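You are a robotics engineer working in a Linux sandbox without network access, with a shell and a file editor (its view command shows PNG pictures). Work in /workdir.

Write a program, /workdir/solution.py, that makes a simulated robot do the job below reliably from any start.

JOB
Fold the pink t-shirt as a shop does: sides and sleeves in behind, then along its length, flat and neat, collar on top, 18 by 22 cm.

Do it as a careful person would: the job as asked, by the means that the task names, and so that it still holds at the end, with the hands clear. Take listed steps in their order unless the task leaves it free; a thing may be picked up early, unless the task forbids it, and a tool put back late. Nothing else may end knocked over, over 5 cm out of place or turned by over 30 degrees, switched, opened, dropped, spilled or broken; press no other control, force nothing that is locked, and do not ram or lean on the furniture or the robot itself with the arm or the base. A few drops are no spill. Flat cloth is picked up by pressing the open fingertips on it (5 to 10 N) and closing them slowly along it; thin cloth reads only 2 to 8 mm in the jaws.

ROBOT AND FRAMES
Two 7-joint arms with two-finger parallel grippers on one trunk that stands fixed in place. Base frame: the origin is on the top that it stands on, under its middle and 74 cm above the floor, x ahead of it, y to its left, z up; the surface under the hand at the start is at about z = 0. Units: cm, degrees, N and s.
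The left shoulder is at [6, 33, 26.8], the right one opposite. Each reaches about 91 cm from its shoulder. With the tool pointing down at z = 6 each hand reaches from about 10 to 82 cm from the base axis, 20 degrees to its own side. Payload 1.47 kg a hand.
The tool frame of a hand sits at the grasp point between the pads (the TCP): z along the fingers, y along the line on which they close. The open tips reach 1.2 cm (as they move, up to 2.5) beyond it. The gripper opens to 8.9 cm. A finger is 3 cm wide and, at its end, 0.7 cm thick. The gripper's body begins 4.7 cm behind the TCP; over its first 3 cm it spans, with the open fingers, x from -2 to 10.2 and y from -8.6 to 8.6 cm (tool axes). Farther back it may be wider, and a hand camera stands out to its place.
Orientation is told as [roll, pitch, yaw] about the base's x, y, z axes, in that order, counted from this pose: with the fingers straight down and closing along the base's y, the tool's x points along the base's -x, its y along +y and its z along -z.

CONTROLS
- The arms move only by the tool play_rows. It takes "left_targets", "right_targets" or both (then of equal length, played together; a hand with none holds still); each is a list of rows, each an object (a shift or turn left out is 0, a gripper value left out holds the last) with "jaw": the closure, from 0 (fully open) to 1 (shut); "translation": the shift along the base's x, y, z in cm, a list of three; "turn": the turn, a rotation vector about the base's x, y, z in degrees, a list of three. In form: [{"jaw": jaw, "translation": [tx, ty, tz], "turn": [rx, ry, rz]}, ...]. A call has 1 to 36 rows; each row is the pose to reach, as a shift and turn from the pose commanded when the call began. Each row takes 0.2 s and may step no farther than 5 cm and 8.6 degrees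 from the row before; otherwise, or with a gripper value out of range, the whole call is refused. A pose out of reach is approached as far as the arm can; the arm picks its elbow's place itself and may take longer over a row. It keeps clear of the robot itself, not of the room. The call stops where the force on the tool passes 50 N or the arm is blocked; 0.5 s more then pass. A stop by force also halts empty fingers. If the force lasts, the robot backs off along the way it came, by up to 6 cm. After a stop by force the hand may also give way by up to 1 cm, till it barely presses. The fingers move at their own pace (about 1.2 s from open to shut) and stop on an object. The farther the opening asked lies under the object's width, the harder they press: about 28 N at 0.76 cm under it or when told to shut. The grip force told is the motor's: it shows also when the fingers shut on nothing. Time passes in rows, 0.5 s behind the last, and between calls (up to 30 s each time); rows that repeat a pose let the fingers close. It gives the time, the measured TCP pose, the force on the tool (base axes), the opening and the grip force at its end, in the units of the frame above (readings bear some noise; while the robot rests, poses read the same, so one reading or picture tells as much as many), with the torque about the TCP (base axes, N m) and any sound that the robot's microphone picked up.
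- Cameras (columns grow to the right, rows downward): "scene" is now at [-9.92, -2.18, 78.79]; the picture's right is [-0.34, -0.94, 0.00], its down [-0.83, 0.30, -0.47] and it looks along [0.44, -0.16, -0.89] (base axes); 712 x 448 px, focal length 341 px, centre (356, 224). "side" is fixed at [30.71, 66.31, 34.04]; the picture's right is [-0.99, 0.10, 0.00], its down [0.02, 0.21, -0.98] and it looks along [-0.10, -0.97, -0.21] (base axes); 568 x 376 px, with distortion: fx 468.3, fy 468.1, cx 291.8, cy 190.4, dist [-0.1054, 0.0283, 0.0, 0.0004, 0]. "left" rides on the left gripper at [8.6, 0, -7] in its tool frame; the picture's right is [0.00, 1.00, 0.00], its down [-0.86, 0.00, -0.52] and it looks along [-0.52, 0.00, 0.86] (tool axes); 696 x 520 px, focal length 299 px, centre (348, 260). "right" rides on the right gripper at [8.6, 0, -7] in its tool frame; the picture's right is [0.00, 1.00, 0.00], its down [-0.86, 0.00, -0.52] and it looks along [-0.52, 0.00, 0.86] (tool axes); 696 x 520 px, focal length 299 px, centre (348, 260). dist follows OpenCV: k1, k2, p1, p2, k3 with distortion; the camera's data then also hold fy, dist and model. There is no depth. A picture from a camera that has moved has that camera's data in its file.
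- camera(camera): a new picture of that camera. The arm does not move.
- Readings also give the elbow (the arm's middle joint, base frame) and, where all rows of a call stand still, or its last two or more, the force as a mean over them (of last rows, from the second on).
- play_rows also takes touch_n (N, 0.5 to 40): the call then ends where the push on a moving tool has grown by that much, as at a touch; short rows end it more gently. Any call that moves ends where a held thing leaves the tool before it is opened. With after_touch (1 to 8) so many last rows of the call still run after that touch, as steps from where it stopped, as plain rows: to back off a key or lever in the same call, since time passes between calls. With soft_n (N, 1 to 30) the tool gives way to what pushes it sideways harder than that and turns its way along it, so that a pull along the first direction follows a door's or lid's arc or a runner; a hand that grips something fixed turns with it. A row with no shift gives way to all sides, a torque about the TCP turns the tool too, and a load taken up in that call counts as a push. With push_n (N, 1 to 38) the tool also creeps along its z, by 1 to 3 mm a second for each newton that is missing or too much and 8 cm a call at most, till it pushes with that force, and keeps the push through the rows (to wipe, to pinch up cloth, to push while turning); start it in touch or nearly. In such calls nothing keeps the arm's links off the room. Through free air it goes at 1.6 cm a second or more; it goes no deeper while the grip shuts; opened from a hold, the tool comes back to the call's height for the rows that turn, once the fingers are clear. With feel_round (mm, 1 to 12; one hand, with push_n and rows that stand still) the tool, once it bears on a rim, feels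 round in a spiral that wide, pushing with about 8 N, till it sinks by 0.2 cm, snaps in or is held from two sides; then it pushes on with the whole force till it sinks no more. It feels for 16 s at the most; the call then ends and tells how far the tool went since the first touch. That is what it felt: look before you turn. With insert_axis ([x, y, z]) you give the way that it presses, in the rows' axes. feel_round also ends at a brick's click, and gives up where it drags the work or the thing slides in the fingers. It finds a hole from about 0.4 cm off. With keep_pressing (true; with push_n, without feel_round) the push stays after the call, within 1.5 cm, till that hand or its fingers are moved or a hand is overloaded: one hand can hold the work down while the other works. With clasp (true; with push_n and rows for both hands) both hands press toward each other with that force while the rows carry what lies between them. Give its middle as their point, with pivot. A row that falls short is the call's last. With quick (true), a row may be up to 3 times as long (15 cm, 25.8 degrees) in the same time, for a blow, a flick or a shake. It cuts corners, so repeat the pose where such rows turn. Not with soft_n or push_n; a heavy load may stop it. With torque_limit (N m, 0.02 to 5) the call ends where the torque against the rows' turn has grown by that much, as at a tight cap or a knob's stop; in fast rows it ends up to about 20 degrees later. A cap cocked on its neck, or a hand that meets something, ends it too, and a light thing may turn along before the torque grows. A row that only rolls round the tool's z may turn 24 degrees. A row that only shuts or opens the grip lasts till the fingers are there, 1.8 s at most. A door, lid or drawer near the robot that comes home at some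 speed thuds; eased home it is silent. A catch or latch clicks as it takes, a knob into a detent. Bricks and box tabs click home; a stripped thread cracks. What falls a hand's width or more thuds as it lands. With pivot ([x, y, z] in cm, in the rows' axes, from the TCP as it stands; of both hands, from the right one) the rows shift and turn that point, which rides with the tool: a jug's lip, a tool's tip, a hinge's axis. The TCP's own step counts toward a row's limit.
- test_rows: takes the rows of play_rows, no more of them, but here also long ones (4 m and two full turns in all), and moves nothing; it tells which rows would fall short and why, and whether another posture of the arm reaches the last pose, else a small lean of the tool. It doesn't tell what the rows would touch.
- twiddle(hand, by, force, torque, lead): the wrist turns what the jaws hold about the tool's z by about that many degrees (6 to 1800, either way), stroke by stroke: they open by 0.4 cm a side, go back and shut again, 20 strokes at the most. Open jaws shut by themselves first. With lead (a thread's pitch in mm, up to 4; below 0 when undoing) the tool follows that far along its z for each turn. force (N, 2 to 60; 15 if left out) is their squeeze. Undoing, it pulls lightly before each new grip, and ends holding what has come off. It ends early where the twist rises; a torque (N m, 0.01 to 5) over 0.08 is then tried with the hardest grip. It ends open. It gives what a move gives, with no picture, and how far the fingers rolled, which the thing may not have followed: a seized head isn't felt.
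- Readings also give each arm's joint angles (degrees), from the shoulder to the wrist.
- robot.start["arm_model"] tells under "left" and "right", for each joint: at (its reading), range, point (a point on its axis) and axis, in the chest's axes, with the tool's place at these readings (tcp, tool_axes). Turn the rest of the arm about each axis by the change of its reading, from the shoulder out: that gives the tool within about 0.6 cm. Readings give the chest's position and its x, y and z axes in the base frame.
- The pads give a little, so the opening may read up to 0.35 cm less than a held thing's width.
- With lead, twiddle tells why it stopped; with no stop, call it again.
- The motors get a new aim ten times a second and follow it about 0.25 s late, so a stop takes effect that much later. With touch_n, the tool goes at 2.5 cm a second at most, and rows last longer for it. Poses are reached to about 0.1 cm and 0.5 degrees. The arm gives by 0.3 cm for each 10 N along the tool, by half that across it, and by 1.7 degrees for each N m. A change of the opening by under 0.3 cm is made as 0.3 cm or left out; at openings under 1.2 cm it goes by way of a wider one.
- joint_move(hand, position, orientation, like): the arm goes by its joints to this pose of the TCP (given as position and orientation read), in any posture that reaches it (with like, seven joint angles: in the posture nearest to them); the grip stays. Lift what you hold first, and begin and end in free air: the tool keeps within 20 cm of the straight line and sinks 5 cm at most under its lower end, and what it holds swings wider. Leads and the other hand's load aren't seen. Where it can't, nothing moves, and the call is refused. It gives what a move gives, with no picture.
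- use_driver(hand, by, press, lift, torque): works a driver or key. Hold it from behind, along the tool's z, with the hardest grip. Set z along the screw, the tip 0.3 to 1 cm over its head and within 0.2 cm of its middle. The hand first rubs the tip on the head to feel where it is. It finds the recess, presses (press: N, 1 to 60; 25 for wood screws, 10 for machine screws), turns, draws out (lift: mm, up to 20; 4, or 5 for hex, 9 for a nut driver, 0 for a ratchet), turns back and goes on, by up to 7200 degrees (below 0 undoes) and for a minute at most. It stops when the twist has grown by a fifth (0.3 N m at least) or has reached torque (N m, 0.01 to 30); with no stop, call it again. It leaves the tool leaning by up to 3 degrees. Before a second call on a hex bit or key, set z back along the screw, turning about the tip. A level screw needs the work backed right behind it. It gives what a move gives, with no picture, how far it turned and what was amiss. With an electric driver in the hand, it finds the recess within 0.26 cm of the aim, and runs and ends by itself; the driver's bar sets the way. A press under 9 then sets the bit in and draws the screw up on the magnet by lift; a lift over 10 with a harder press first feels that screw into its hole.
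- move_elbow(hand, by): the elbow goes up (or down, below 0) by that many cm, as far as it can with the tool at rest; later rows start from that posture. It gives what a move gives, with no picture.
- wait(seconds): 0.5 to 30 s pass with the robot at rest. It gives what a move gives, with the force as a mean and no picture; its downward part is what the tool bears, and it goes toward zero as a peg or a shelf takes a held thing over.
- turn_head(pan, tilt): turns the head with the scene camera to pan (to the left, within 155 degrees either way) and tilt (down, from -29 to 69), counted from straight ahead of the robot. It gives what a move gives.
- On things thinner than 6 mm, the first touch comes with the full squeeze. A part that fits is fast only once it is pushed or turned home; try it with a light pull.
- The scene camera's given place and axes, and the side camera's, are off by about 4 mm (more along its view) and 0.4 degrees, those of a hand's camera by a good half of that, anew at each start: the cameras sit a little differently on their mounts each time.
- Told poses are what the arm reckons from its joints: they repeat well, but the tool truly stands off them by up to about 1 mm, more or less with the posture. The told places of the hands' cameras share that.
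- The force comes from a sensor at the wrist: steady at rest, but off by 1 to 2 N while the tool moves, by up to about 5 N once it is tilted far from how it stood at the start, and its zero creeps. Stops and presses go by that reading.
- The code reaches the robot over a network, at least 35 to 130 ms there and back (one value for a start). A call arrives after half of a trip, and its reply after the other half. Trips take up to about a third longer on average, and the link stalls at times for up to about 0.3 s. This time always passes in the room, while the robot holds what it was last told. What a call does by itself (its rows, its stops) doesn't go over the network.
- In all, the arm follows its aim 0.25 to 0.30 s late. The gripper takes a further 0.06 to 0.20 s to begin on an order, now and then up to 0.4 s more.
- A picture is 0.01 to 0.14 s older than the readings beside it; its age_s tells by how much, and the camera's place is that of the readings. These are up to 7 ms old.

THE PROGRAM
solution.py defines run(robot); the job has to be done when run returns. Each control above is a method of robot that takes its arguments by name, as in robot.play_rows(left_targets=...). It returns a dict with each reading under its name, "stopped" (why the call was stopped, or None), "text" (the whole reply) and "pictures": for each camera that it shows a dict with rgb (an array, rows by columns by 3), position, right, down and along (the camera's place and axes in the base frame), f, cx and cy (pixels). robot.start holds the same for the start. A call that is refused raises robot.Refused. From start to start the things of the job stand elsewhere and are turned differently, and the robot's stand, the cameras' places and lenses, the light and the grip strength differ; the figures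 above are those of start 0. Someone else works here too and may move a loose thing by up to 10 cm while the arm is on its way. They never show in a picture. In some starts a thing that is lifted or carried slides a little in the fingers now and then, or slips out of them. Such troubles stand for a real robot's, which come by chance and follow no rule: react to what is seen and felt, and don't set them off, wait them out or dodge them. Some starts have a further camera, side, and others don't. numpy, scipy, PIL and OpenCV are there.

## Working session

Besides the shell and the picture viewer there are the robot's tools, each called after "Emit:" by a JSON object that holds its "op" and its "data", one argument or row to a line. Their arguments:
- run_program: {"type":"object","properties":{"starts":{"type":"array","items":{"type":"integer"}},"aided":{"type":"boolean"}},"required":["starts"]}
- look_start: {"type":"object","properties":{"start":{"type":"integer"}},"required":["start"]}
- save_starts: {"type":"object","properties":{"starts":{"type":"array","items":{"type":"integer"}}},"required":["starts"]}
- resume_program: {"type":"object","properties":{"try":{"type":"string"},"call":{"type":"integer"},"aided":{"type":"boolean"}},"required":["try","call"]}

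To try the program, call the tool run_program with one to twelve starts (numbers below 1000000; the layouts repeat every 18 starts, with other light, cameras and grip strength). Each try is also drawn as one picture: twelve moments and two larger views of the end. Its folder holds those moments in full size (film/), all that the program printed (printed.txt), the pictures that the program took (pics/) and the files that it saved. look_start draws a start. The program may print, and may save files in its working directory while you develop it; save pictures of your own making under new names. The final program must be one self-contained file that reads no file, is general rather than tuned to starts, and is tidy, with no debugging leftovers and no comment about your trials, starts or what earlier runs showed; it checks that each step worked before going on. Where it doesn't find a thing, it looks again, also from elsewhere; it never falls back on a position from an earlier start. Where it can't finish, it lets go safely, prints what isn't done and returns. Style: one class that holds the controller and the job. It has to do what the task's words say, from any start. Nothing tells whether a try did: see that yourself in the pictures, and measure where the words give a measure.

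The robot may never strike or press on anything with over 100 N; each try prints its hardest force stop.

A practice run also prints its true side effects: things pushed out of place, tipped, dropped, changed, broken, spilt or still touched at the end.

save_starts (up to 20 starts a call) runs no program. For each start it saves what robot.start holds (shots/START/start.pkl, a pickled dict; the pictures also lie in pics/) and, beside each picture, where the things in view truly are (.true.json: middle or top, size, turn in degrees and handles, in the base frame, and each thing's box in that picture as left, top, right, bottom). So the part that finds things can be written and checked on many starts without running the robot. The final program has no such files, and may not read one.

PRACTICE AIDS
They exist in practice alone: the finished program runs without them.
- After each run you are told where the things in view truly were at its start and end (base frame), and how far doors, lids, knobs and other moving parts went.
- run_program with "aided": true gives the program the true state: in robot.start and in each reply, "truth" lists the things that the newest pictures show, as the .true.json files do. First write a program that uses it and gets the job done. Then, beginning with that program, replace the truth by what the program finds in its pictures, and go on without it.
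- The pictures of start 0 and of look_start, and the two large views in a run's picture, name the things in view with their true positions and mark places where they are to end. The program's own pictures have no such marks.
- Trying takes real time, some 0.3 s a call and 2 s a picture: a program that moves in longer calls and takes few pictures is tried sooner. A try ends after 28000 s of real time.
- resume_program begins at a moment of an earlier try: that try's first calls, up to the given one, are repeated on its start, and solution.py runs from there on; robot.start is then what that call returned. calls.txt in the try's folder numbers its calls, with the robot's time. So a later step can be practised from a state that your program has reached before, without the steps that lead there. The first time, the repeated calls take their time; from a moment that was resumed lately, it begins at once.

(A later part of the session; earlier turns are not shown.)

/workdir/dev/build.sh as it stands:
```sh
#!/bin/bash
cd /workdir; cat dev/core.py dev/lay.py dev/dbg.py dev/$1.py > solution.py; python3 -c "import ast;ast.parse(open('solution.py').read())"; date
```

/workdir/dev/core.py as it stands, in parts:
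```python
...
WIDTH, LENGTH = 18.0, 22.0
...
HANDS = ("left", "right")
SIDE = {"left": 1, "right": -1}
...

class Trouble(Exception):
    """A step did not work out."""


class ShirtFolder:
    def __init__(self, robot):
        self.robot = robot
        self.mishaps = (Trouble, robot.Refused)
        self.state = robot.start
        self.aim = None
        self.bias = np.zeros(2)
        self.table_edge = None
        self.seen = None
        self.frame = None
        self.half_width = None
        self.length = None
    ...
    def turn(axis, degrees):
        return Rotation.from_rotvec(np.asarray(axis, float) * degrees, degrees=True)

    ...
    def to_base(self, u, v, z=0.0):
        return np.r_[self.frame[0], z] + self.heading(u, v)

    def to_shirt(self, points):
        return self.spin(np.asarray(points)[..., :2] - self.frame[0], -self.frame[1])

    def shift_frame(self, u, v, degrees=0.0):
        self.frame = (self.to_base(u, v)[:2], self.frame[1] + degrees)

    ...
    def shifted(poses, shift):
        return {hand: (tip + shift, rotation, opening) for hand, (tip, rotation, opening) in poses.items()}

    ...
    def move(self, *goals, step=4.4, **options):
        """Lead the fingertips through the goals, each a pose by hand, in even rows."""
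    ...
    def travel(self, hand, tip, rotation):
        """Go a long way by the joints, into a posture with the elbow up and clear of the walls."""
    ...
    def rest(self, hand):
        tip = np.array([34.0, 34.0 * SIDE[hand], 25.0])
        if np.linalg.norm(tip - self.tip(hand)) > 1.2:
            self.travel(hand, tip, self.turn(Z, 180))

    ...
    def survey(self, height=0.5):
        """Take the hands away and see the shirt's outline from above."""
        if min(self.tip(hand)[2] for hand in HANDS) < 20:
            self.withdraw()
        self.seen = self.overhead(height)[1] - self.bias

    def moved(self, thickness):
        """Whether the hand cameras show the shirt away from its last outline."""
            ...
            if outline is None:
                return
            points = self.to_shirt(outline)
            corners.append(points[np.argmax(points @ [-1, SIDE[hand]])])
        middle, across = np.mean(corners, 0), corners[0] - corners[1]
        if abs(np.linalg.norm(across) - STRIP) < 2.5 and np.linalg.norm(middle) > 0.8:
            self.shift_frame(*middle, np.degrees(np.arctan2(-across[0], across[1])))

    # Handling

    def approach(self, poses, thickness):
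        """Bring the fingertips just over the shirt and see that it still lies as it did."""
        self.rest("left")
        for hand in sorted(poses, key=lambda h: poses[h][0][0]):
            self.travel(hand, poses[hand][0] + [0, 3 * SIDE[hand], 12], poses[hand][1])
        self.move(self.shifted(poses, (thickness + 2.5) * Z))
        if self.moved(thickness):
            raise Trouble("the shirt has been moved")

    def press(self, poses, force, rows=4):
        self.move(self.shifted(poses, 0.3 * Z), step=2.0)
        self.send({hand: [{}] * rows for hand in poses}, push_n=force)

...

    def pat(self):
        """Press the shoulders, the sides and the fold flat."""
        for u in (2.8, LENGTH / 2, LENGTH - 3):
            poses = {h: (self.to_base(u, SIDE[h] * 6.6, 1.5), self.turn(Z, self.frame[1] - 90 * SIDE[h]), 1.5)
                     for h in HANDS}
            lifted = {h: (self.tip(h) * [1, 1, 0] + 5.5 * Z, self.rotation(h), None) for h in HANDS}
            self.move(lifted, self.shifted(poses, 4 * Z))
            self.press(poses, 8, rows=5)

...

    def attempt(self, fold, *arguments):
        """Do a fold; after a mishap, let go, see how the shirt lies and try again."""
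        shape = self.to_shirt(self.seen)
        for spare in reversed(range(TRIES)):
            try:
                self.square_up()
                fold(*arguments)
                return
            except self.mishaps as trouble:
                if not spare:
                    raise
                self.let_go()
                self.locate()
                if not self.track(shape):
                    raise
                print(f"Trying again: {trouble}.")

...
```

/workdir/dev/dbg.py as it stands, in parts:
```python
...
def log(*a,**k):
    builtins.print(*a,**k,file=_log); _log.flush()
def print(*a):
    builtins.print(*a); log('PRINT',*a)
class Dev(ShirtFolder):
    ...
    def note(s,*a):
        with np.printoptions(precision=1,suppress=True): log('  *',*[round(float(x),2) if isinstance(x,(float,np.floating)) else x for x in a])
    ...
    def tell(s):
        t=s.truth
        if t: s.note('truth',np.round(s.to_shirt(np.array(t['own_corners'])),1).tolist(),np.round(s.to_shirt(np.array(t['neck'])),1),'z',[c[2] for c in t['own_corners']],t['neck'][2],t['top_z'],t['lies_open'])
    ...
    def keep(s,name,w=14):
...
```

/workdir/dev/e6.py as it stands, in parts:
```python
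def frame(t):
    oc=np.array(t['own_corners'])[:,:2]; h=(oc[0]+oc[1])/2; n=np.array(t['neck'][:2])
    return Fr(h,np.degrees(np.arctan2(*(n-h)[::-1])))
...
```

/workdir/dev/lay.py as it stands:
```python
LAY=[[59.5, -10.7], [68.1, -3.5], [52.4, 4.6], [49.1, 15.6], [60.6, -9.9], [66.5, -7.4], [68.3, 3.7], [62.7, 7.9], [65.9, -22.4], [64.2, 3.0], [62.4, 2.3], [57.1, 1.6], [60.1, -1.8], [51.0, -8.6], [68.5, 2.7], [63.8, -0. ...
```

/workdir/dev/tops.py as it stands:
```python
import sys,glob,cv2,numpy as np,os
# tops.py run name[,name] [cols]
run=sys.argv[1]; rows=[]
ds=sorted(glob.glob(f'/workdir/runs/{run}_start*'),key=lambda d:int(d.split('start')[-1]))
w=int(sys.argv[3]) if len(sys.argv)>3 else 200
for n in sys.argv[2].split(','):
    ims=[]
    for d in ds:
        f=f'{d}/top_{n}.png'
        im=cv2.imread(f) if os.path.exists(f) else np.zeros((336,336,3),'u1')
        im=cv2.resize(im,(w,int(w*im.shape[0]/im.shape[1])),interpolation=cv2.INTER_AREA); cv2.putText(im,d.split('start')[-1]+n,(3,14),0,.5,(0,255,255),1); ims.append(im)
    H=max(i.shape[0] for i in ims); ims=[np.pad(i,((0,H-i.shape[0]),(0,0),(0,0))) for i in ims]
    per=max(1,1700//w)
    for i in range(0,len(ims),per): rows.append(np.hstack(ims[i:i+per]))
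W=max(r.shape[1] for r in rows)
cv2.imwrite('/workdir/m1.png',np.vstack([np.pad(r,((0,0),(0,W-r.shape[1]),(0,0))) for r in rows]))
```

View /workdir/m1.png

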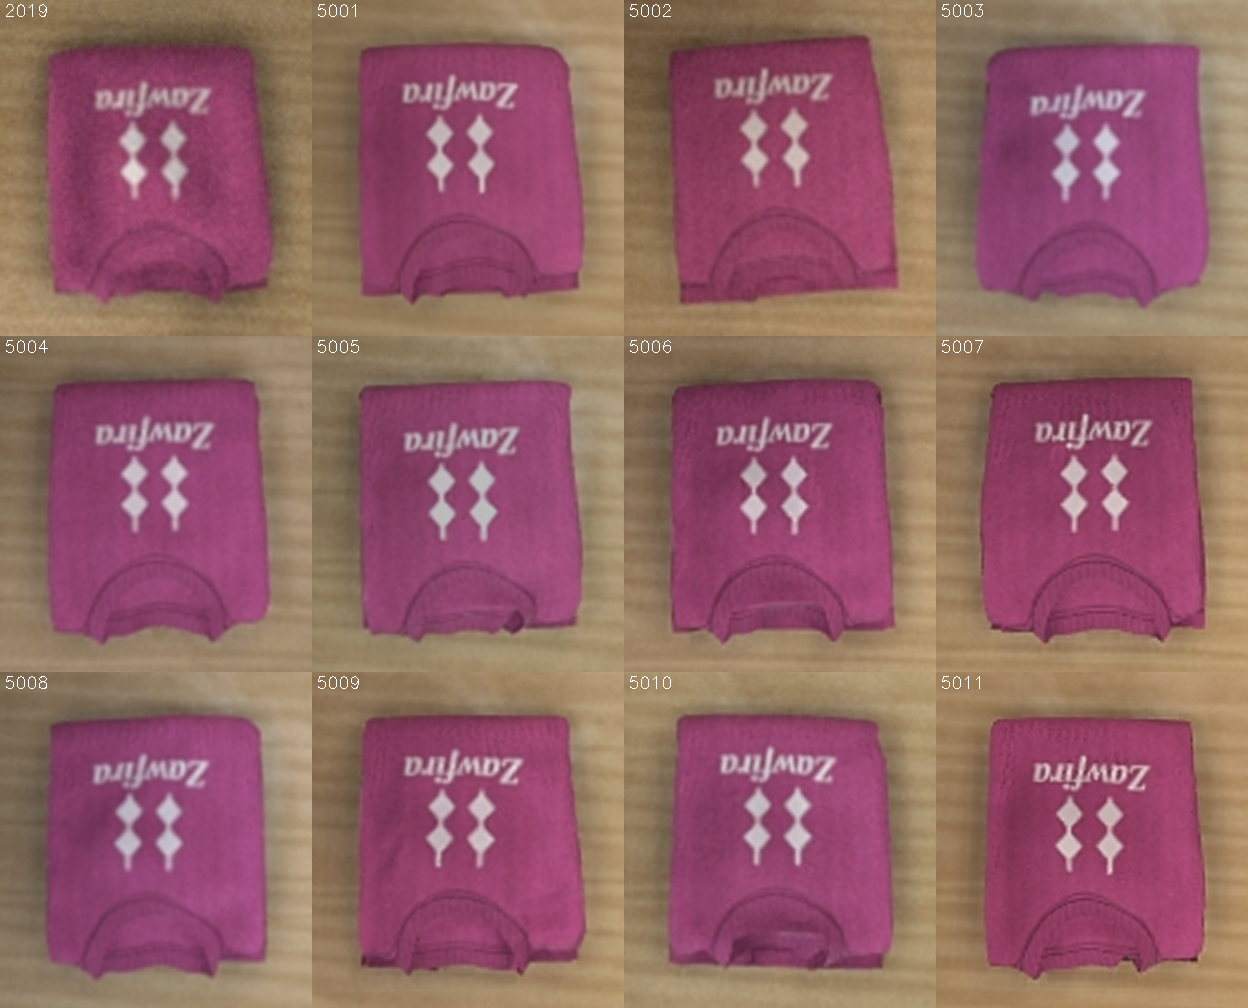

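View /workdir/runs/031_start5003/film.png

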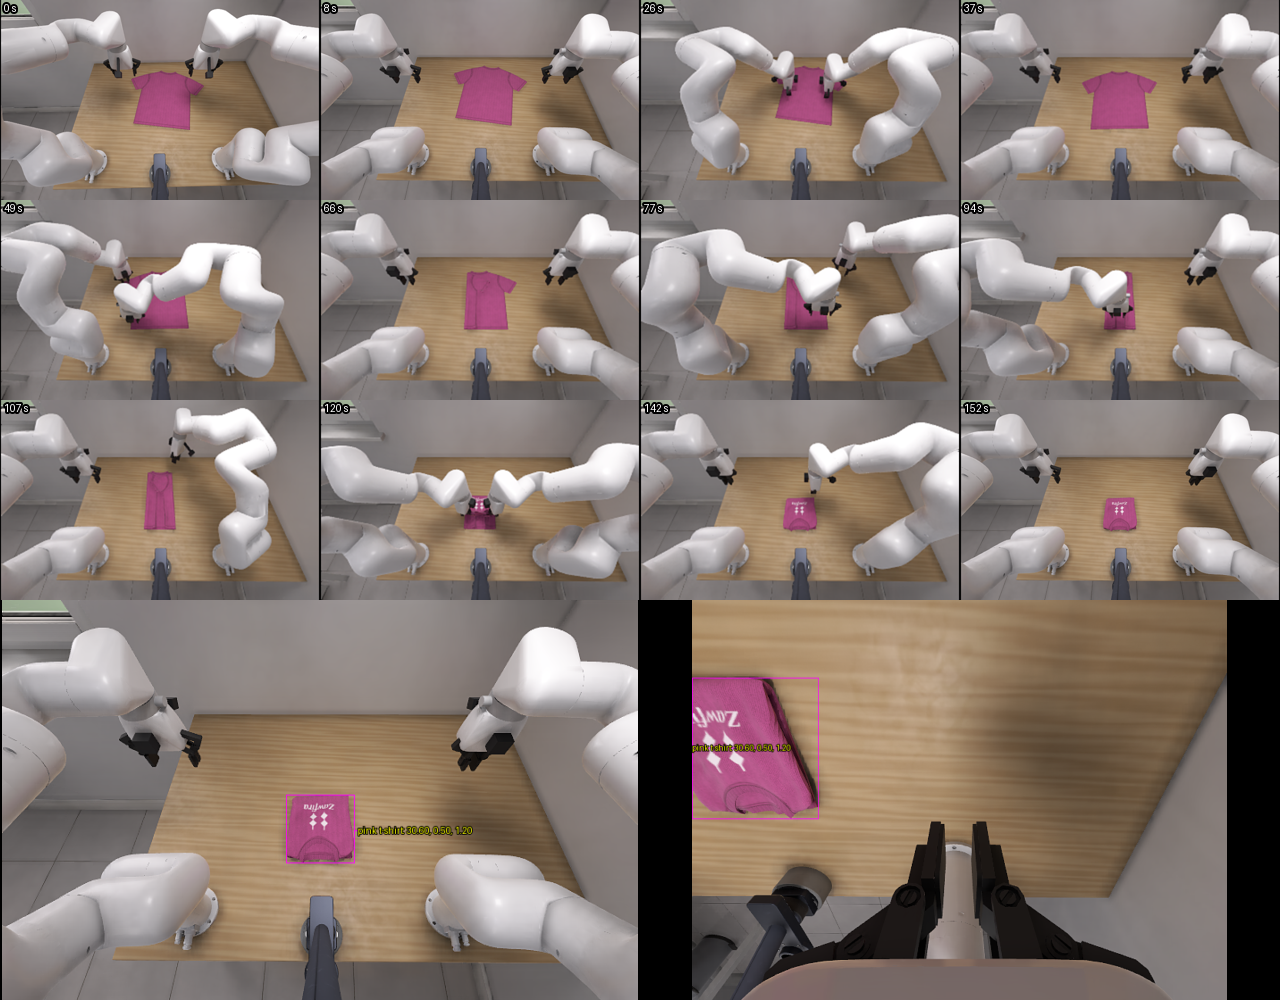

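```bash
cd /workdir; cp dev/core.py dev/core_031.py; python3 - <<'E'
s=open('dev/core.py').read()
s=s.replace('''class Trouble(Exception):
    """A step did not work out."""


class ShirtFolder:
''','''class ShirtFolder:
    """The controller and the job. A step that does not work out raises a RuntimeError."""

''')
s=s.replace('Trouble','RuntimeError')

a=s.index('    def approach('); b=s.index('    def press(')
s=s[:a]+'''    def hover(self, poses, height):
        """Bring the fingertips this high over their poses, the nearer hand first."""
        self.rest("left")
        for hand in sorted(poses, key=lambda h: poses[h][0][0]):
            self.travel(hand, poses[hand][0] + [0, 3 * SIDE[hand], 12], poses[hand][1])
        self.move(self.shifted(poses, height * Z))

    def approach(self, poses, thickness):
        """Hover just over the shirt and see that it still lies as it did."""
        self.hover(poses, thickness + 2.5)
        if self.moved(thickness):
            raise RuntimeError("the shirt has been moved")

'''+s[b:]

s=s.replace('''    # Handling
''','''    def measure_packet(self, tolerance):
        """Survey the packet, centre the frame on it and check that it is a rectangle of about the right size."""
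        self.survey(1.2)
        points = self.to_shirt(self.seen).astype(np.float32)
        (u, v), size, _ = cv2.minAreaRect(points)
        self.shift_frame(u - LENGTH / 2, v)
        width, length = sorted(size)
        fill = cv2.contourArea(points) / (width * length)
        report = f"{width:.1f} by {length:.1f} cm and fills {fill:.0%} of that rectangle"
        if max(abs(width - WIDTH), abs(length - LENGTH)) > tolerance or 1 - fill > 0.075 * tolerance:
            raise RuntimeError(f"the packet is out of shape, it measures {report}")
        return report

    # Handling
''')

a=s.index('    def pat('); b=s.index('    def attempt(')
s=s[:a].rstrip('\n')+'''
        self.measure_packet(4.0)

    def pat(self):
        """Press the shoulders, the sides and the fold flat."""
        def poses(u):
            return {h: (self.to_base(u, SIDE[h] * 6.6, 1.5), self.turn(Z, self.frame[1] - 90 * SIDE[h]), 1.5)
                    for h in HANDS}

        self.hover(poses(LENGTH / 2), 4)
        for u in (2.8, LENGTH / 2, LENGTH - 3):
            above = self.shifted(poses(u), 4 * Z)
            self.move(above)
            self.press(poses(u), 8, rows=5)
            self.move(above)

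    def inspect(self):
        """Measure the finished packet, and leave the hands clear of it."""
        report = self.measure_packet(2.0)
        self.rest("left")
        print(f"The packet measures {report}.")

'''+s[b:]
open('dev/core.py','w').write(s)
E
awk 'length>120{print FILENAME": "FNR": "length}' dev/core.py; diff dev/core_031.py dev/core.py | grep -v 'Trouble\|raise RuntimeError' | head -120
cat > dev/e15.py <<'E'
class Dev2(Dev):
    def measure_packet(s,tol):
        f=s.frame; r=super().measure_packet(tol); s.note('packet',r,'shift',s.frame[0]-f[0]); s.tell(); s.keep('y' if tol>3 else 'z'); return r
def run(robot):
    s=Dev2(robot); log('  * nominal'); s.run()
E
bash dev/build.sh e15
```

```text
39,42d38
<     """A step did not work out."""
< 
< 
43a40,41
>     """The controller and the job. A step that does not work out raises a RuntimeError."""
> 
46c44
---
>         self.mishaps = (RuntimeError, robot.Refused)
121c119
---
171c169
---
182c180
---
268c266
---
283c281
---
291c289
---
360c358
---
376c374
---
401a400,412
>     def measure_packet(self, tolerance):
>         """Survey the packet, centre the frame on it and check that it is a rectangle of about the right size."""
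>         self.survey(1.2)
>         points = self.to_shirt(self.seen).astype(np.float32)
>         (u, v), size, _ = cv2.minAreaRect(points)
>         self.shift_frame(u - LENGTH / 2, v)
>         width, length = sorted(size)
>         fill = cv2.contourArea(points) / (width * length)
>         report = f"{width:.1f} by {length:.1f} cm and fills {fill:.0%} of that rectangle"
>         if max(abs(width - WIDTH), abs(length - LENGTH)) > tolerance or 1 - fill > 0.075 * tolerance:
>         return report
> 
404,405c415,416
<     def approach(self, poses, thickness):
<         """Bring the fingertips just over the shirt and see that it still lies as it did."""
---
>     def hover(self, poses, height):
>         """Bring the fingertips this high over their poses, the nearer hand first."""
409c420,424
<         self.move(self.shifted(poses, (thickness + 2.5) * Z))
---
>         self.move(self.shifted(poses, height * Z))
> 
>     def approach(self, poses, thickness):
>         """Hover just over the shirt and see that it still lies as it did."""
>         self.hover(poses, thickness + 2.5)
411c426
---
460c475
---
>         except RuntimeError:
480c495
---
517,518c532,533
---
565c580
---
614a630
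>         self.measure_packet(4.0)
617a634,638
>         def poses(u):
>             return {h: (self.to_base(u, SIDE[h] * 6.6, 1.5), self.turn(Z, self.frame[1] - 90 * SIDE[h]), 1.5)
>                     for h in HANDS}
> 
>         self.hover(poses(LENGTH / 2), 4)
619,623c640,643
<             poses = {h: (self.to_base(u, SIDE[h] * 6.6, 1.5), self.turn(Z, self.frame[1] - 90 * SIDE[h]), 1.5)
<                      for h in HANDS}
<             lifted = {h: (self.tip(h) * [1, 1, 0] + 5.5 * Z, self.rotation(h), None) for h in HANDS}
<             self.move(lifted, self.shifted(poses, 4 * Z))
<             self.press(poses, 8, rows=5)
---
>             above = self.shifted(poses(u), 4 * Z)
>             self.move(above)
>             self.press(poses(u), 8, rows=5)
>             self.move(above)
626,627c646,647
<         """Measure the packet from above, and leave the hands clear of it."""
<         self.survey(1.2)
---
>         """Measure the finished packet, and leave the hands clear of it."""
>         report = self.measure_packet(2.0)
629,634c649
<         points = self.seen.astype(np.float32)
<         width, length = sorted(cv2.minAreaRect(points)[1])
<         fill = cv2.contourArea(points) / (width * length)
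<         print(f"The packet measures {width:.1f} by {length:.1f} cm and fills {fill:.0%} of that rectangle.")
<         if abs(width - WIDTH) > 2 or abs(length - LENGTH) > 2 or fill < 0.85:
---
>         print(f"The packet measures {report}.")
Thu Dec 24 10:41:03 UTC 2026
```

Emit:
{"op": "run_program", "data": {
  "starts": [5025,5024,5012,5013,5014,5015,5016,5017,5018],
  "aided": true
}}

```text
start 5025: the program ran to its end; ended at 176 s after 109 calls; force stops 0; side effects: none; picture: runs/032_start5025/film.png
truly, at the start (base frame, cm): pink t-shirt middle [30.7, 7.2, 0.2], its own corners (two of the hem, then the upper outer ends) [[16.6, -17.6, 0.2], [2.7, 12.6, 0.2], [30.5, 34.9, 0.3], [51.6, -11.0, 0.2]], the middle of its top edge [49.1, 15.6, 0.2], 100% lying open
truly, at the end (base frame, cm): pink t-shirt middle [24.1, 1.0, 1.2], its own corners (two of the hem, then the upper outer ends) [[13.3, -1.5, 0.8], [13.5, 2.9, 1.6], [21.1, -4.7, 1.5], [21.2, 5.3, 0.9]], the middle of its top edge [13.4, 1.5, 1.2], 26% lying open
The packet measures 18.4 by 21.8 cm and fills 92% of that rectangle.
The shirt is folded.

start 5024: the program ran to its end; ended at 175 s after 109 calls; force stops 0; side effects: none; picture: runs/032_start5024/film.png
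truly, at the start (base frame, cm): pink t-shirt middle [33.1, -1.6, 0.2], its own corners (two of the hem, then the upper outer ends) [[16.1, -24.5, 0.2], [6.0, 7.2, 0.2], [36.4, 25.9, 0.3], [51.7, -22.2, 0.3]], the middle of its top edge [52.4, 4.6, 0.2], 100% lying open
truly, at the end (base frame, cm): pink t-shirt middle [24.6, 1.2, 1.2], its own corners (two of the hem, then the upper outer ends) [[14.5, -0.8, 1.8], [14.0, 4.4, 1.5], [21.2, -4.7, 1.6], [25.6, 3.1, 1.8]], the middle of its top edge [15.7, 1.4, 0.7], 25% lying open
The packet measures 18.0 by 21.2 cm and fills 92% of that rectangle.
The shirt is folded.

start 5012: the program ran to its end; ended at 186 s after 109 calls; force stops 0; side effects: none; picture: runs/032_start5012/film.png
truly, at the start (base frame, cm): pink t-shirt middle [46.9, -15.5, 0.2], its own corners (two of the hem, then the upper outer ends) [[19.4, -23.3, 0.2], [30.8, 8.0, 0.2], [66.3, 4.3, 0.3], [49.0, -43.1, 0.4]], the middle of its top edge [65.9, -22.4, 0.2], 100% lying open
truly, at the end (base frame, cm): pink t-shirt middle [30.3, 0.5, 1.2], its own corners (two of the hem, then the upper outer ends) [[19.5, -2.5, 1.6], [20.1, 2.7, 1.7], [27.0, -5.1, 1.6], [28.0, 4.4, 0.9]], the middle of its top edge [19.8, 0.7, 1.5], 27% lying open
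The packet measures 18.9 by 21.4 cm and fills 92% of that rectangle.
The shirt is folded.

start 5013: the program ran to its end; ended at 180 s after 109 calls; force stops 0; side effects: none; picture: runs/032_start5013/film.png
truly, at the start (base frame, cm): pink t-shirt middle [44.4, -1.5, 0.2], its own corners (two of the hem, then the upper outer ends) [[25.5, -22.8, 0.2], [18.1, 9.7, 0.2], [50.1, 25.7, 0.3], [61.1, -23.6, 0.3]], the middle of its top edge [64.2, 3.0, 0.2], 100% lying open
truly, at the end (base frame, cm): pink t-shirt middle [30.7, 0.5, 1.2], its own corners (two of the hem, then the upper outer ends) [[19.8, -1.2, 1.1], [20.5, 2.5, 1.7], [27.6, -5.5, 1.5], [30.5, 4.5, 0.9]], the middle of its top edge [20.1, 0.3, 1.6], 26% lying open
The packet measures 18.6 by 21.7 cm and fills 92% of that rectangle.
The shirt is folded.

start 5014: the program ran to its end; ended at 185 s after 109 calls; force stops 0; side effects: none; picture: runs/032_start5014/film.png
truly, at the start (base frame, cm): pink t-shirt middle [42.1, 2.0, 0.2], its own corners (two of the hem, then the upper outer ends) [[19.2, -14.9, 0.2], [18.8, 18.4, 0.2], [53.3, 27.4, 0.3], [53.8, -23.0, 0.2]], the middle of its top edge [62.4, 2.3, 0.2], 100% lying open
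truly, at the end (base frame, cm): pink t-shirt middle [30.0, 0.7, 1.2], its own corners (two of the hem, then the upper outer ends) [[19.9, -3.3, 1.0], [20.6, 2.6, 1.6], [26.8, -5.1, 1.5], [30.1, 2.6, 0.7]], the middle of its top edge [19.0, 1.3, 1.0], 27% lying open
The packet measures 18.9 by 22.1 cm and fills 92% of that rectangle.
The shirt is folded.

start 5015: the program ran to its end; ended at 186 s after 109 calls; force stops 0; side effects: none; picture: runs/032_start5015/film.png
truly, at the start (base frame, cm): pink t-shirt middle [37.1, -1.7, 0.2], its own corners (two of the hem, then the upper outer ends) [[16.9, -21.9, 0.2], [11.6, 11.0, 0.2], [44.4, 25.1, 0.3], [52.5, -24.7, 0.3]], the middle of its top edge [57.1, 1.6, 0.2], 100% lying open
truly, at the end (base frame, cm): pink t-shirt middle [24.1, 0.6, 1.2], its own corners (two of the hem, then the upper outer ends) [[13.5, -0.7, 1.5], [14.3, 3.0, 1.5], [21.4, -5.4, 1.6], [26.6, 1.2, 1.2]], the middle of its top edge [13.4, 0.2, 1.7], 26% lying open
The packet measures 18.8 by 21.5 cm and fills 91% of that rectangle.
The shirt is folded.

start 5016: the program ran to its end; ended at 173 s after 109 calls; force stops 0; side effects: none; picture: runs/032_start5016/film.png
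truly, at the start (base frame, cm): pink t-shirt middle [40.2, 2.2, 0.2], its own corners (two of the hem, then the upper outer ends) [[14.3, -9.7, 0.2], [20.7, 23.0, 0.2], [56.4, 24.7, 0.3], [46.6, -24.8, 0.3]], the middle of its top edge [60.1, -1.8, 0.2], 100% lying open
truly, at the end (base frame, cm): pink t-shirt middle [30.0, 0.9, 1.2], its own corners (two of the hem, then the upper outer ends) [[19.3, -1.4, 1.7], [19.1, 3.0, 1.8], [27.4, -4.6, 1.8], [31.7, 1.8, 1.6]], the middle of its top edge [20.1, 0.7, 1.4], 26% lying open
The packet measures 18.5 by 21.5 cm and fills 93% of that rectangle.
The shirt is folded.

start 5017: the program ran to its end; ended at 185 s after 109 calls; force stops 0; side effects: none; picture: runs/032_start5017/film.png
truly, at the start (base frame, cm): pink t-shirt middle [30.8, -6.7, 0.2], its own corners (two of the hem, then the upper outer ends) [[6.2, -21.0, 0.2], [9.4, 12.1, 0.2], [44.7, 17.4, 0.3], [39.8, -32.9, 0.3]], the middle of its top edge [51.0, -8.6, 0.2], 100% lying open
truly, at the end (base frame, cm): pink t-shirt middle [29.9, 1.1, 1.1], its own corners (two of the hem, then the upper outer ends) [[19.9, -1.1, 1.0], [19.7, 3.9, 1.8], [26.4, -4.6, 1.4], [27.7, 4.9, 0.9]], the middle of its top edge [19.5, 2.0, 0.8], 26% lying open
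The packet measures 18.7 by 21.7 cm and fills 90% of that rectangle.
The shirt is folded.

start 5018: the program ran to its end; ended at 179 s after 109 calls; force stops 0; side effects: none; picture: runs/032_start5018/film.png
truly, at the start (base frame, cm): pink t-shirt middle [48.2, 1.8, 0.2], its own corners (two of the hem, then the upper outer ends) [[25.8, -15.8, 0.2], [24.4, 17.4, 0.2], [58.6, 27.5, 0.3], [60.7, -22.8, 0.2]], the middle of its top edge [68.5, 2.7, 0.2], 100% lying open
truly, at the end (base frame, cm): pink t-shirt middle [30.6, 0.6, 1.1], its own corners (two of the hem, then the upper outer ends) [[19.4, -1.1, 1.6], [20.2, 3.3, 1.6], [27.4, -5.2, 1.3], [30.0, 4.4, 0.9]], the middle of its top edge [20.3, 0.9, 1.6], 27% lying open
The packet measures 18.6 by 21.6 cm and fills 94% of that rectangle.
The shirt is folded.
```

```bash
cd /workdir; for d in runs/032_start*; do echo $d; grep -A1 '\* packet' $d/log.txt | grep -v '^--' | sed 's/truth.*z \[/z [/' ; done; grep -n 'packet' runs/032_start5025/log.txt; sed -n '/lay_down/,$p' runs/032_start5025/log.txt | tail -32 | cut -c1-220; grep -c '>>' runs/032*/log.txt; python3 dev/tops.py 032 y,z 200 2>&1 | tail -2
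```

```text
runs/032_start5012
  * packet 18.5 by 21.2 cm and fills 92% of that rectangle shift [-1.3 -0.1]
  * z [2.1, 1.7, 1.6, 0.9] 1.7 3.8 0.26
  * packet 18.9 by 21.4 cm and fills 92% of that rectangle shift [ 0.2 -0.1]
  * z [1.6, 1.7, 1.6, 0.9] 1.5 3.0 0.27
runs/032_start5013
  * packet 18.5 by 21.6 cm and fills 91% of that rectangle shift [-1.4 -0.7]
  * z [1.2, 1.7, 1.7, 0.9] 1.3 4.1 0.25
  * packet 18.6 by 21.7 cm and fills 92% of that rectangle shift [0.4 0. ]
  * z [1.1, 1.7, 1.5, 0.9] 1.6 3.1 0.26
runs/032_start5014
  * packet 18.7 by 21.9 cm and fills 92% of that rectangle shift [-1.6 -0.1]
  * z [1.2, 1.6, 1.7, 0.7] 1.1 3.9 0.26
  * packet 18.9 by 22.1 cm and fills 92% of that rectangle shift [0.1 0. ]
  * z [1.0, 1.6, 1.5, 0.7] 1.0 3.1 0.27
runs/032_start5015
  * packet 18.7 by 21.5 cm and fills 90% of that rectangle shift [-2.  -0.7]
  * z [1.5, 1.5, 1.9, 1.3] 1.5 4.1 0.25
  * packet 18.8 by 21.5 cm and fills 91% of that rectangle shift [ 0.2 -0. ]
  * z [1.5, 1.5, 1.6, 1.2] 1.7 3.1 0.26
runs/032_start5016
  * packet 18.2 by 21.4 cm and fills 94% of that rectangle shift [-1.4 -0.1]
  * z [1.7, 1.8, 2.4, 1.7] 1.1 3.6 0.25
  * packet 18.5 by 21.5 cm and fills 93% of that rectangle shift [ 0.1 -0.1]
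  * z [1.7, 1.8, 1.8, 1.6] 1.4 3.3 0.26
runs/032_start5017
  * packet 18.3 by 21.6 cm and fills 90% of that rectangle shift [-1.1 -0.1]
  * z [1.0, 1.7, 1.5, 0.9] 0.7 3.7 0.25
  * packet 18.7 by 21.7 cm and fills 90% of that rectangle shift [ 0.1 -0. ]
  * z [1.0, 1.8, 1.4, 0.9] 0.8 2.8 0.26
runs/032_start5018
  * packet 18.5 by 21.6 cm and fills 93% of that rectangle shift [-1.4 -0.5]
  * z [1.6, 1.6, 1.4, 0.9] 1.1 4.1 0.26
  * packet 18.6 by 21.6 cm and fills 94% of that rectangle shift [ 0.2 -0. ]
  * z [1.6, 1.6, 1.3, 0.9] 1.6 3.1 0.27
runs/032_start5024
  * packet 17.9 by 20.8 cm and fills 93% of that rectangle shift [-1.2  0.3]
  * z [1.7, 1.6, 1.7, 1.9] 0.7 3.6 0.25
  * packet 18.0 by 21.2 cm and fills 92% of that rectangle shift [ 0.1 -0.1]
  * z [1.8, 1.5, 1.6, 1.8] 0.7 3.1 0.25
runs/032_start5025
  * packet 18.2 by 21.6 cm and fills 93% of that rectangle shift [-1.8  0.1]
  * z [0.9, 1.6, 1.5, 0.9] 1.1 3.8 0.25
  * packet 18.4 by 21.8 cm and fills 92% of that rectangle shift [ 0.1 -0.1]
  * z [0.8, 1.6, 1.5, 0.9] 1.2 3.2 0.26
83:  * packet 18.2 by 21.6 cm and fills 93% of that rectangle shift [-1.8  0.1]
106:  * packet 18.4 by 21.8 cm and fills 92% of that rectangle shift [ 0.1 -0.1]
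109:PRINT The packet measures 18.4 by 21.8 cm and fills 92% of that rectangle.
[travel] t=131.9  | l [34. 34. 25.] Fz 0.0 gap 5.04 e 33 j [-2, -40, 0, 143, 0, 76, -2]
[travel] t=133.7  | l [32.1  1.  48.4] Fz -0.4 gap 5.04 e 33 j [34, -14, 21, 88, -9, 96, 53]
[overhead] t=135.0  | l [32.1  1.1 48.5] Fz 0.1 gap 8.84 e 33 j [33, -15, 21, 88, -9, 96, 53]
  * packet 18.2 by 21.6 cm and fills 93% of that rectangle shift [-1.8  0.1]
  * truth [[1.1, -2.4], [1.4, 2.0], [8.7, -5.8], [9.2, 4.1]] [1.3 0.6] z [0.9, 1.6, 1.5, 0.9] 1.1 3.8 0.25
[travel] t=137.1  | l [33.9 34.  25. ] Fz 0.0 gap 8.84 e 32 j [-2, -40, 0, 143, 0, 76, -2]
[travel] t=140.7  | l [23.  10.9 13.5] Fz 0.1 gap 8.84 e 41 j [42, -35, 11, 159, 8, 55, 138]
[travel] t=144.3  | r [23.3 -8.4 13.5] Fz 0.6 gap 5.0 e -40 j [48, -29, 7, 156, 4, 53, 141]
[hover] t=145.8  | l [22.9  7.8  5.6] Fz -0.2 gap 1.55 e 34 j [41, -17, 17, 161, 8, 35, 141] | r [23.3 -5.4  5.5] Fz 0.3 gap 1.51 e -33 j [47, -12, 11, 157, 5, 34, 143]
[pat] t=146.8  | l [14.8  7.6  5.5] Fz 0.1 gap 1.55 e 38 j [52, -25, 23, 168, 16, 37, 151] | r [15.1 -5.5  5.5] Fz -0.2 gap 1.51 e -37 j [55, -20, 19, 164, 11, 35, 152]
[press] t=147.9  | l [14.8  7.7  1.8] Fz 0.2 gap 1.55 e 34 j [50, -16, 25, 169, 15, 27, 152] | r [15.  -5.5  1.8] Fz 1.0 gap 1.51 e -33 j [53, -11, 21, 165, 10, 26, 154]
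[press] t=149.5  | l [14.8  7.6  0.9] Fz 6.6 gap 1.55 e 33 j [49, -13, 26, 169, 14, 23, 152] | r [15.1 -5.5  0.9] Fz 4.6 gap 1.51 e -31 j [52, -9, 22, 165, 8, 23, 154]
[pat] t=150.5  | l [14.8  7.8  5.3] Fz -0.7 gap 1.55 e 38 j [51, -26, 23, 168, 17, 37, 150] | r [15.  -5.6  5.3] Fz 0.1 gap 1.51 e -36 j [54, -20, 20, 164, 12, 35, 152]
[pat] t=152.2  | l [23.   7.8  5.4] Fz 0.2 gap 1.55 e 34 j [40, -16, 18, 161, 9, 35, 141] | r [23.3 -5.3  5.5] Fz 0.1 gap 1.51 e -33 j [44, -12, 14, 157, 5, 35, 143]
[press] t=154.0  | l [23.   7.8  1.8] Fz 0.2 gap 1.55 e 31 j [38, -8, 19, 163, 6, 26, 142] | r [23.3 -5.4  1.8] Fz 0.7 gap 1.51 e -30 j [43, -4, 15, 158, 3, 26, 145]
[press] t=155.6  | l [23.1  7.7  1. ] Fz 6.4 gap 1.55 e 31 j [38, -6, 19, 163, 5, 23, 143] | r [23.4 -5.4  1.1] Fz 4.6 gap 1.51 e -29 j [43, -3, 15, 158, 2, 24, 145]
[pat] t=156.6  | l [22.9  7.9  5.3] Fz -0.2 gap 1.55 e 34 j [39, -17, 18, 162, 9, 34, 140] | r [23.2 -5.5  5.3] Fz 0.3 gap 1.51 e -33 j [44, -12, 15, 158, 6, 34, 143]
[pat] t=158.3  | l [31.   8.   5.5] Fz 0.0 gap 1.55 e 31 j [32, -7, 14, 152, 3, 34, 134] | r [31.2 -5.1  5.5] Fz 0.4 gap 1.51 e -30 j [37, -2, 11, 148, 0, 35, 136]
[press] t=160.1  | l [30.9  8.   1.8] Fz 0.7 gap 1.55 e 29 j [31, 0, 14, 153, 0, 27, 137] | r [31.4 -5.2  1.9] Fz 0.5 gap 1.51 e -28 j [37, 4, 10, 148, -1, 28, 137]
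[press] t=161.7  | l [31.   8.   0.9] Fz 6.1 gap 1.55 e 29 j [31, 2, 14, 153, -1, 25, 137] | r [31.5 -5.2  1. ] Fz 6.1 gap 1.51 e -27 j [37, 6, 10, 148, -2, 26, 138]
[pat] t=162.8  | l [30.9  8.1  5.3] Fz -0.1 gap 1.55 e 31 j [31, -6, 14, 152, 3, 34, 134] | r [31.2 -5.3  5.3] Fz 0.3 gap 1.51 e -30 j [37, -2, 11, 148, 0, 35, 136]
[withdraw] t=164.0  | l [30.9  9.2 10.9] Fz -0.1 gap 1.55 e 34 j [31, -16, 13, 150, 5, 46, 131] | r [31.1 -6.2 11. ] Fz 0.1 gap 1.51 e -33 j [36, -12, 10, 146, 3, 46, 134]
[travel] t=167.4  | r [ 34. -34.  25.] Fz 0.3 gap 1.51 e -33 j [-2, -40, 0, 143, 0, 76, -2]
[travel] t=170.8  | l [34. 34. 25.] Fz -0.3 gap 1.55 e 32 j [-2, -40, 0, 144, 0, 76, -2]
[travel] t=172.7  | l [32.   0.9 48.5] Fz -0.2 gap 1.55 e 33 j [33, -15, 22, 88, -8, 95, 53]
[overhead] t=174.0  | l [32.2  1.1 48.5] Fz 0.0 gap 8.48 e 33 j [33, -15, 21, 88, -8, 95, 52]
  * packet 18.4 by 21.8 cm and fills 92% of that rectangle shift [ 0.1 -0.1]
  * truth [[1.0, -2.4], [1.3, 2.0], [8.7, -5.8], [9.0, 4.2]] [1.1 0.6] z [0.8, 1.6, 1.5, 0.9] 1.2 3.2 0.26
[travel] t=176.1  | l [34. 34. 25.] Fz -0.1 gap 8.88 e 33 j [-2, -40, 0, 143, 0, 76, -2]
PRINT The packet measures 18.4 by 21.8 cm and fills 92% of that rectangle.
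  * truth [[1.0, -2.4], [1.3, 2.0], [8.7, -5.8], [9.0, 4.2]] [1.1 0.6] z [0.8, 1.6, 1.5, 0.9] 1.2 3.2 0.26
PRINT The shirt is folded.
runs/032_start5012/log.txt:0
runs/032_start5013/log.txt:0
runs/032_start5014/log.txt:0
runs/032_start5015/log.txt:0
runs/032_start5016/log.txt:0
runs/032_start5017/log.txt:0
runs/032_start5018/log.txt:0
runs/032_start5024/log.txt:0
runs/032_start5025/log.txt:0
```

View /workdir/m1.png

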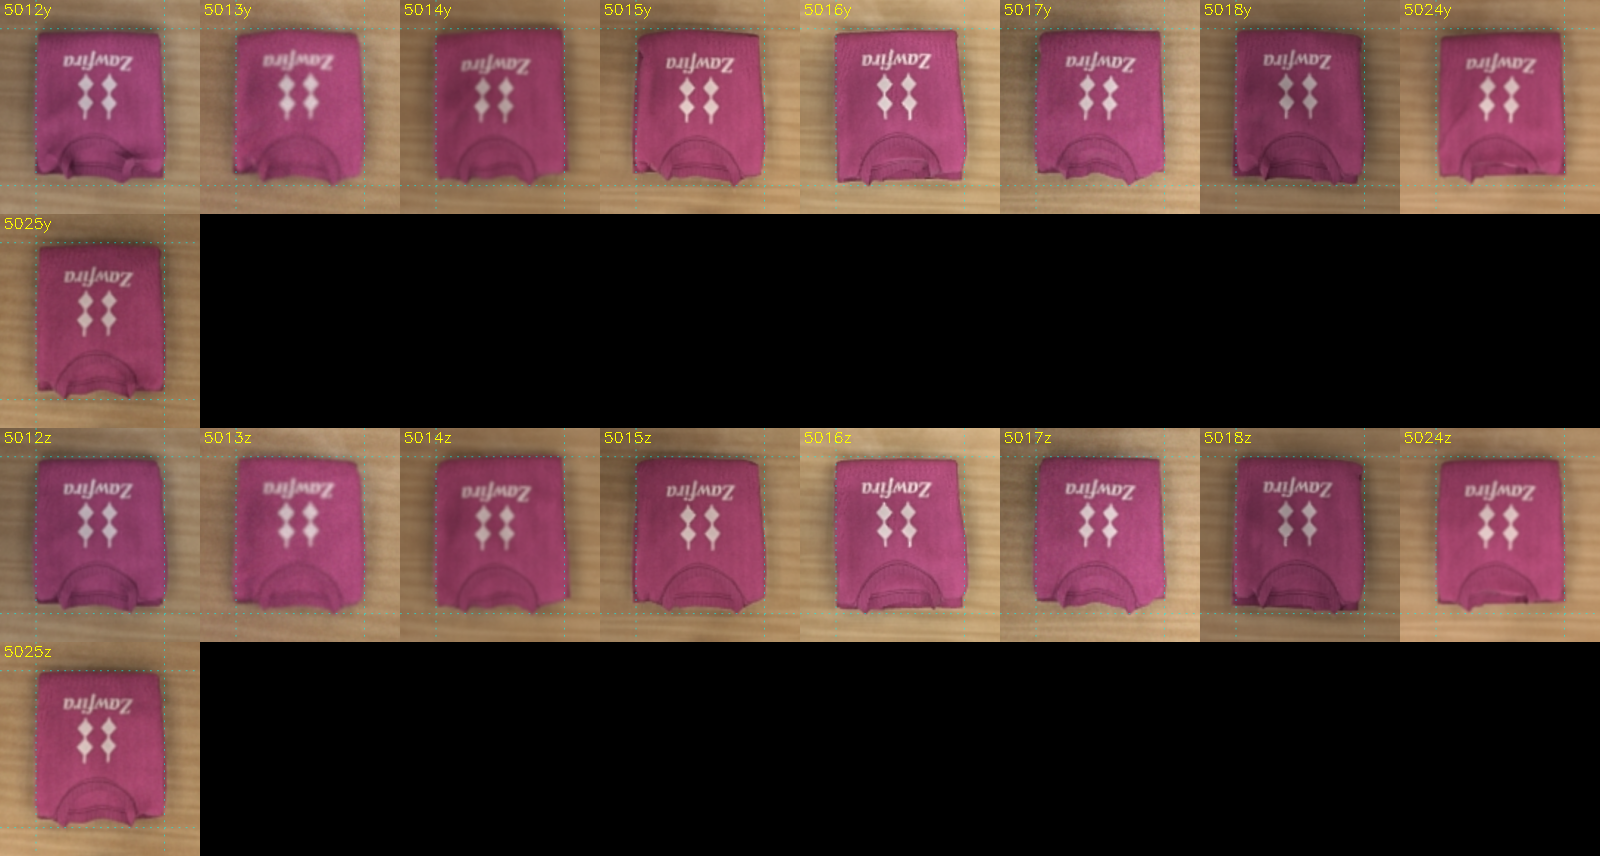

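```bash
cd /workdir; for r in 021 023 024 032; do echo -n "$r: "; for d in runs/${r}_start*; do grep '\* truth' $d/log.txt 2>/dev/null| tail -1 | awk '{printf "%s/%s ", $(NF-2), $(NF-1)}'; done; echo; done
```

```text
021: 0.2/1.3 0.2/2.4 0.2/2.6 0.2/2.8 0.2/2.0 0.2/1.7 0.2/3.8 0.2/2.1 1.1/3.1 0.2/3.0 0.2/2.8 0.9/3.5 
023: 1.4/3.0 
024: 1.3/3.2 1.5/3.3 1.2/3.0 0.6/3.3 1.1/3.2 1.2/3.2 1.2/3.4 0.9/3.0 1.0/3.2 0.6/3.3 0.8/3.4 0.9/3.2 
032: 1.5/3.0 1.6/3.1 1.0/3.1 1.7/3.1 1.4/3.3 0.8/2.8 1.6/3.1 0.7/3.1 1.2/3.2 
```

```bash
cd /workdir; ls -t dev | head -30; for f in e9 e10 e12; do echo "== $f"; cat dev/$f.py 2>/dev/null | head -40; done; grep -n "self.P\|P\[" dev/core_params.py | head -30
```

```text
e15.py
core.py
core_031.py
ends.py
e14.py
core_026.py
paths.py
dbg.py
core_025.py
e11.py
core_params.py
e12.py
e13.py
sum.py
core_017.py
core_old.py
kin.py
e10.py
e9.py
tops.py
build.sh
lay.py
e8.py
t1.py
e7.py
a.py
e6.py
e5.py
tv.py
e4.py
== e9
def run(robot):
    s=Dev(robot); k=s.layout()
    H=[dict(hz2=1.1),dict(hz2=1.5,hz=1.6,hs=(0,1.6))]
    L=[dict(ll=0),dict(ll=28,lz=2.6,lz2=2.6),dict(lz=2.4,lz2=2.2,lsw=6.5),dict(lw=2.8)]
    li={2:0,3:2,11:3,4:1,7:1,10:1,0:0,1:0,5:2,6:2,8:3,9:3}[k]
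    s.P.update(H[k%2]); s.P.update(L[li]); s.note(k,H[k%2],L[li])
    try:
        s.straighten_arms(); s.locate(); s.calibrate(); s.note('bias',s.bias,'edge',s.table_edge)
        s.square_up(); s.tell()
        s.fold_side('left',np.poly1d([0,9.0]))
        s.survey(0.6); s.follow_open_side(-1); s.tell(); s.profile(); s.keep('a')
        s.fold_side('right',np.poly1d([0,-9.0]))
        s.survey(0.6); s.tell(); s.profile(); s.keep('b'); s.mark('sides')
        s.fold_length()
        s.survey(1.2); s.tell(); s.keep('z'); s.note('RECT',cv2.minAreaRect(s.to_shirt(s.seen).astype('f4')))
        s.move({"left": s.rest_pose("left")}); s.shots('side')
        s.pat(2.8,7,8,1.5); s.shots('side'); s.picture('left'); s.tell()
        s.pat(19,7,8,1.5); s.withdraw(); s.shots('side')
        s.survey(1.2); s.tell(); s.keep('y'); s.note('RECT',cv2.minAreaRect(s.to_shirt(s.seen).astype('f4')))
    except Trouble as e: s.note('TROUBLE',e); builtins.print(e)
== e10
def run(robot):
    s=Dev(robot); P=builtins.print
    def show(t): P(t,*[(h[0],np.round(s.tip(h)).astype(int).tolist(),np.round(s.state[h+'_joint angles']).astype(int).tolist(),np.round(s.state[h+'_elbow']).astype(int).tolist()) for h in HANDS])
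    show('start')
    s.move({h: (np.maximum(s.tip(h), [-np.inf, -np.inf, 12]), s.rotation(h), None) for h in HANDS}); show('up')
    a={h:s.pose(h) for h in HANDS}
    for k in np.arange(1,9)/8:
        g={}
        for h in HANDS:
            tv=(s.turn(Z,180)*a[h][1].inv()).as_rotvec(degrees=True)
            g[h]=(a[h][0]+k*(np.array([40.0, 19.0 * SIDE[h], 20.0])-a[h][0]),s.turn(tv,k)*a[h][1],OPEN)
        try: s.move(g)
        except Trouble as e: P(e); show(k); break
        show(k)
== e12
def run(robot):
    s=Dev(robot); k=(s.layout()-16)%18
    a=[dict(open=3.2,reach=6,dz=-.2),dict(h1=1.7,h2=2.4,reach=6.5,dz=0),dict(up=.8,retreat=2.0,reach=6,dz=-.2)][k//4]
    P.update(a); log('  *',a); s.run()
497:        edges = {far: np.array([3.5, self.border_line(1, side, 2, 8)(3.5)]), near: corner + P['along'] * along_cuff}
501:        short = {far: np.array([0.0, 1.25 * side]), near: np.array([P['su'], P['sv'] * side])}
502:        heights = {far: 1.8, near: P['h2'] if self.folded else P['h1']}
509:                z = 0.25 + (P['arc'] if hand == near else 0.72) * radius * np.sin(np.pi * share) + (heights[hand] - 0.25) * share
520:        self.move({h: (tip + (h == near) * (P['up'] * Z - P['retreat'] * ways[h]), rotation, P['open'] if h == near else 5.0) for h, (tip, rotation, _) in poses.items()})
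521:        if P['up']:
522:            self.move({h: (tip - (h == near) * P['retreat'] * ways[h], rotation, None) for h, (tip, rotation, _) in poses.items()})
523:        self.move({h: (tip + (ways[h] * P['reach'] + P['dz'] * Z if h == near else ways[h] * 6 - 0.3 * Z), rotation, None) for h, (tip, rotation, _) in poses.items()}, step=1.5)
564:                z = 0.4 + P['larc'] * abs(way[0]) * abs(np.sin(np.pi * share)) ** 0.6 + (height - 0.4) * share
565:                extra = np.array([-P['over'] * np.interp(share, [0, 0.7, 0.93, 1], [0, 0, 1, 0]), SIDE[hand] * P['spread'] * min(1, 2 * share)])
622:            for hand in HANDS[::P['order']]:
```

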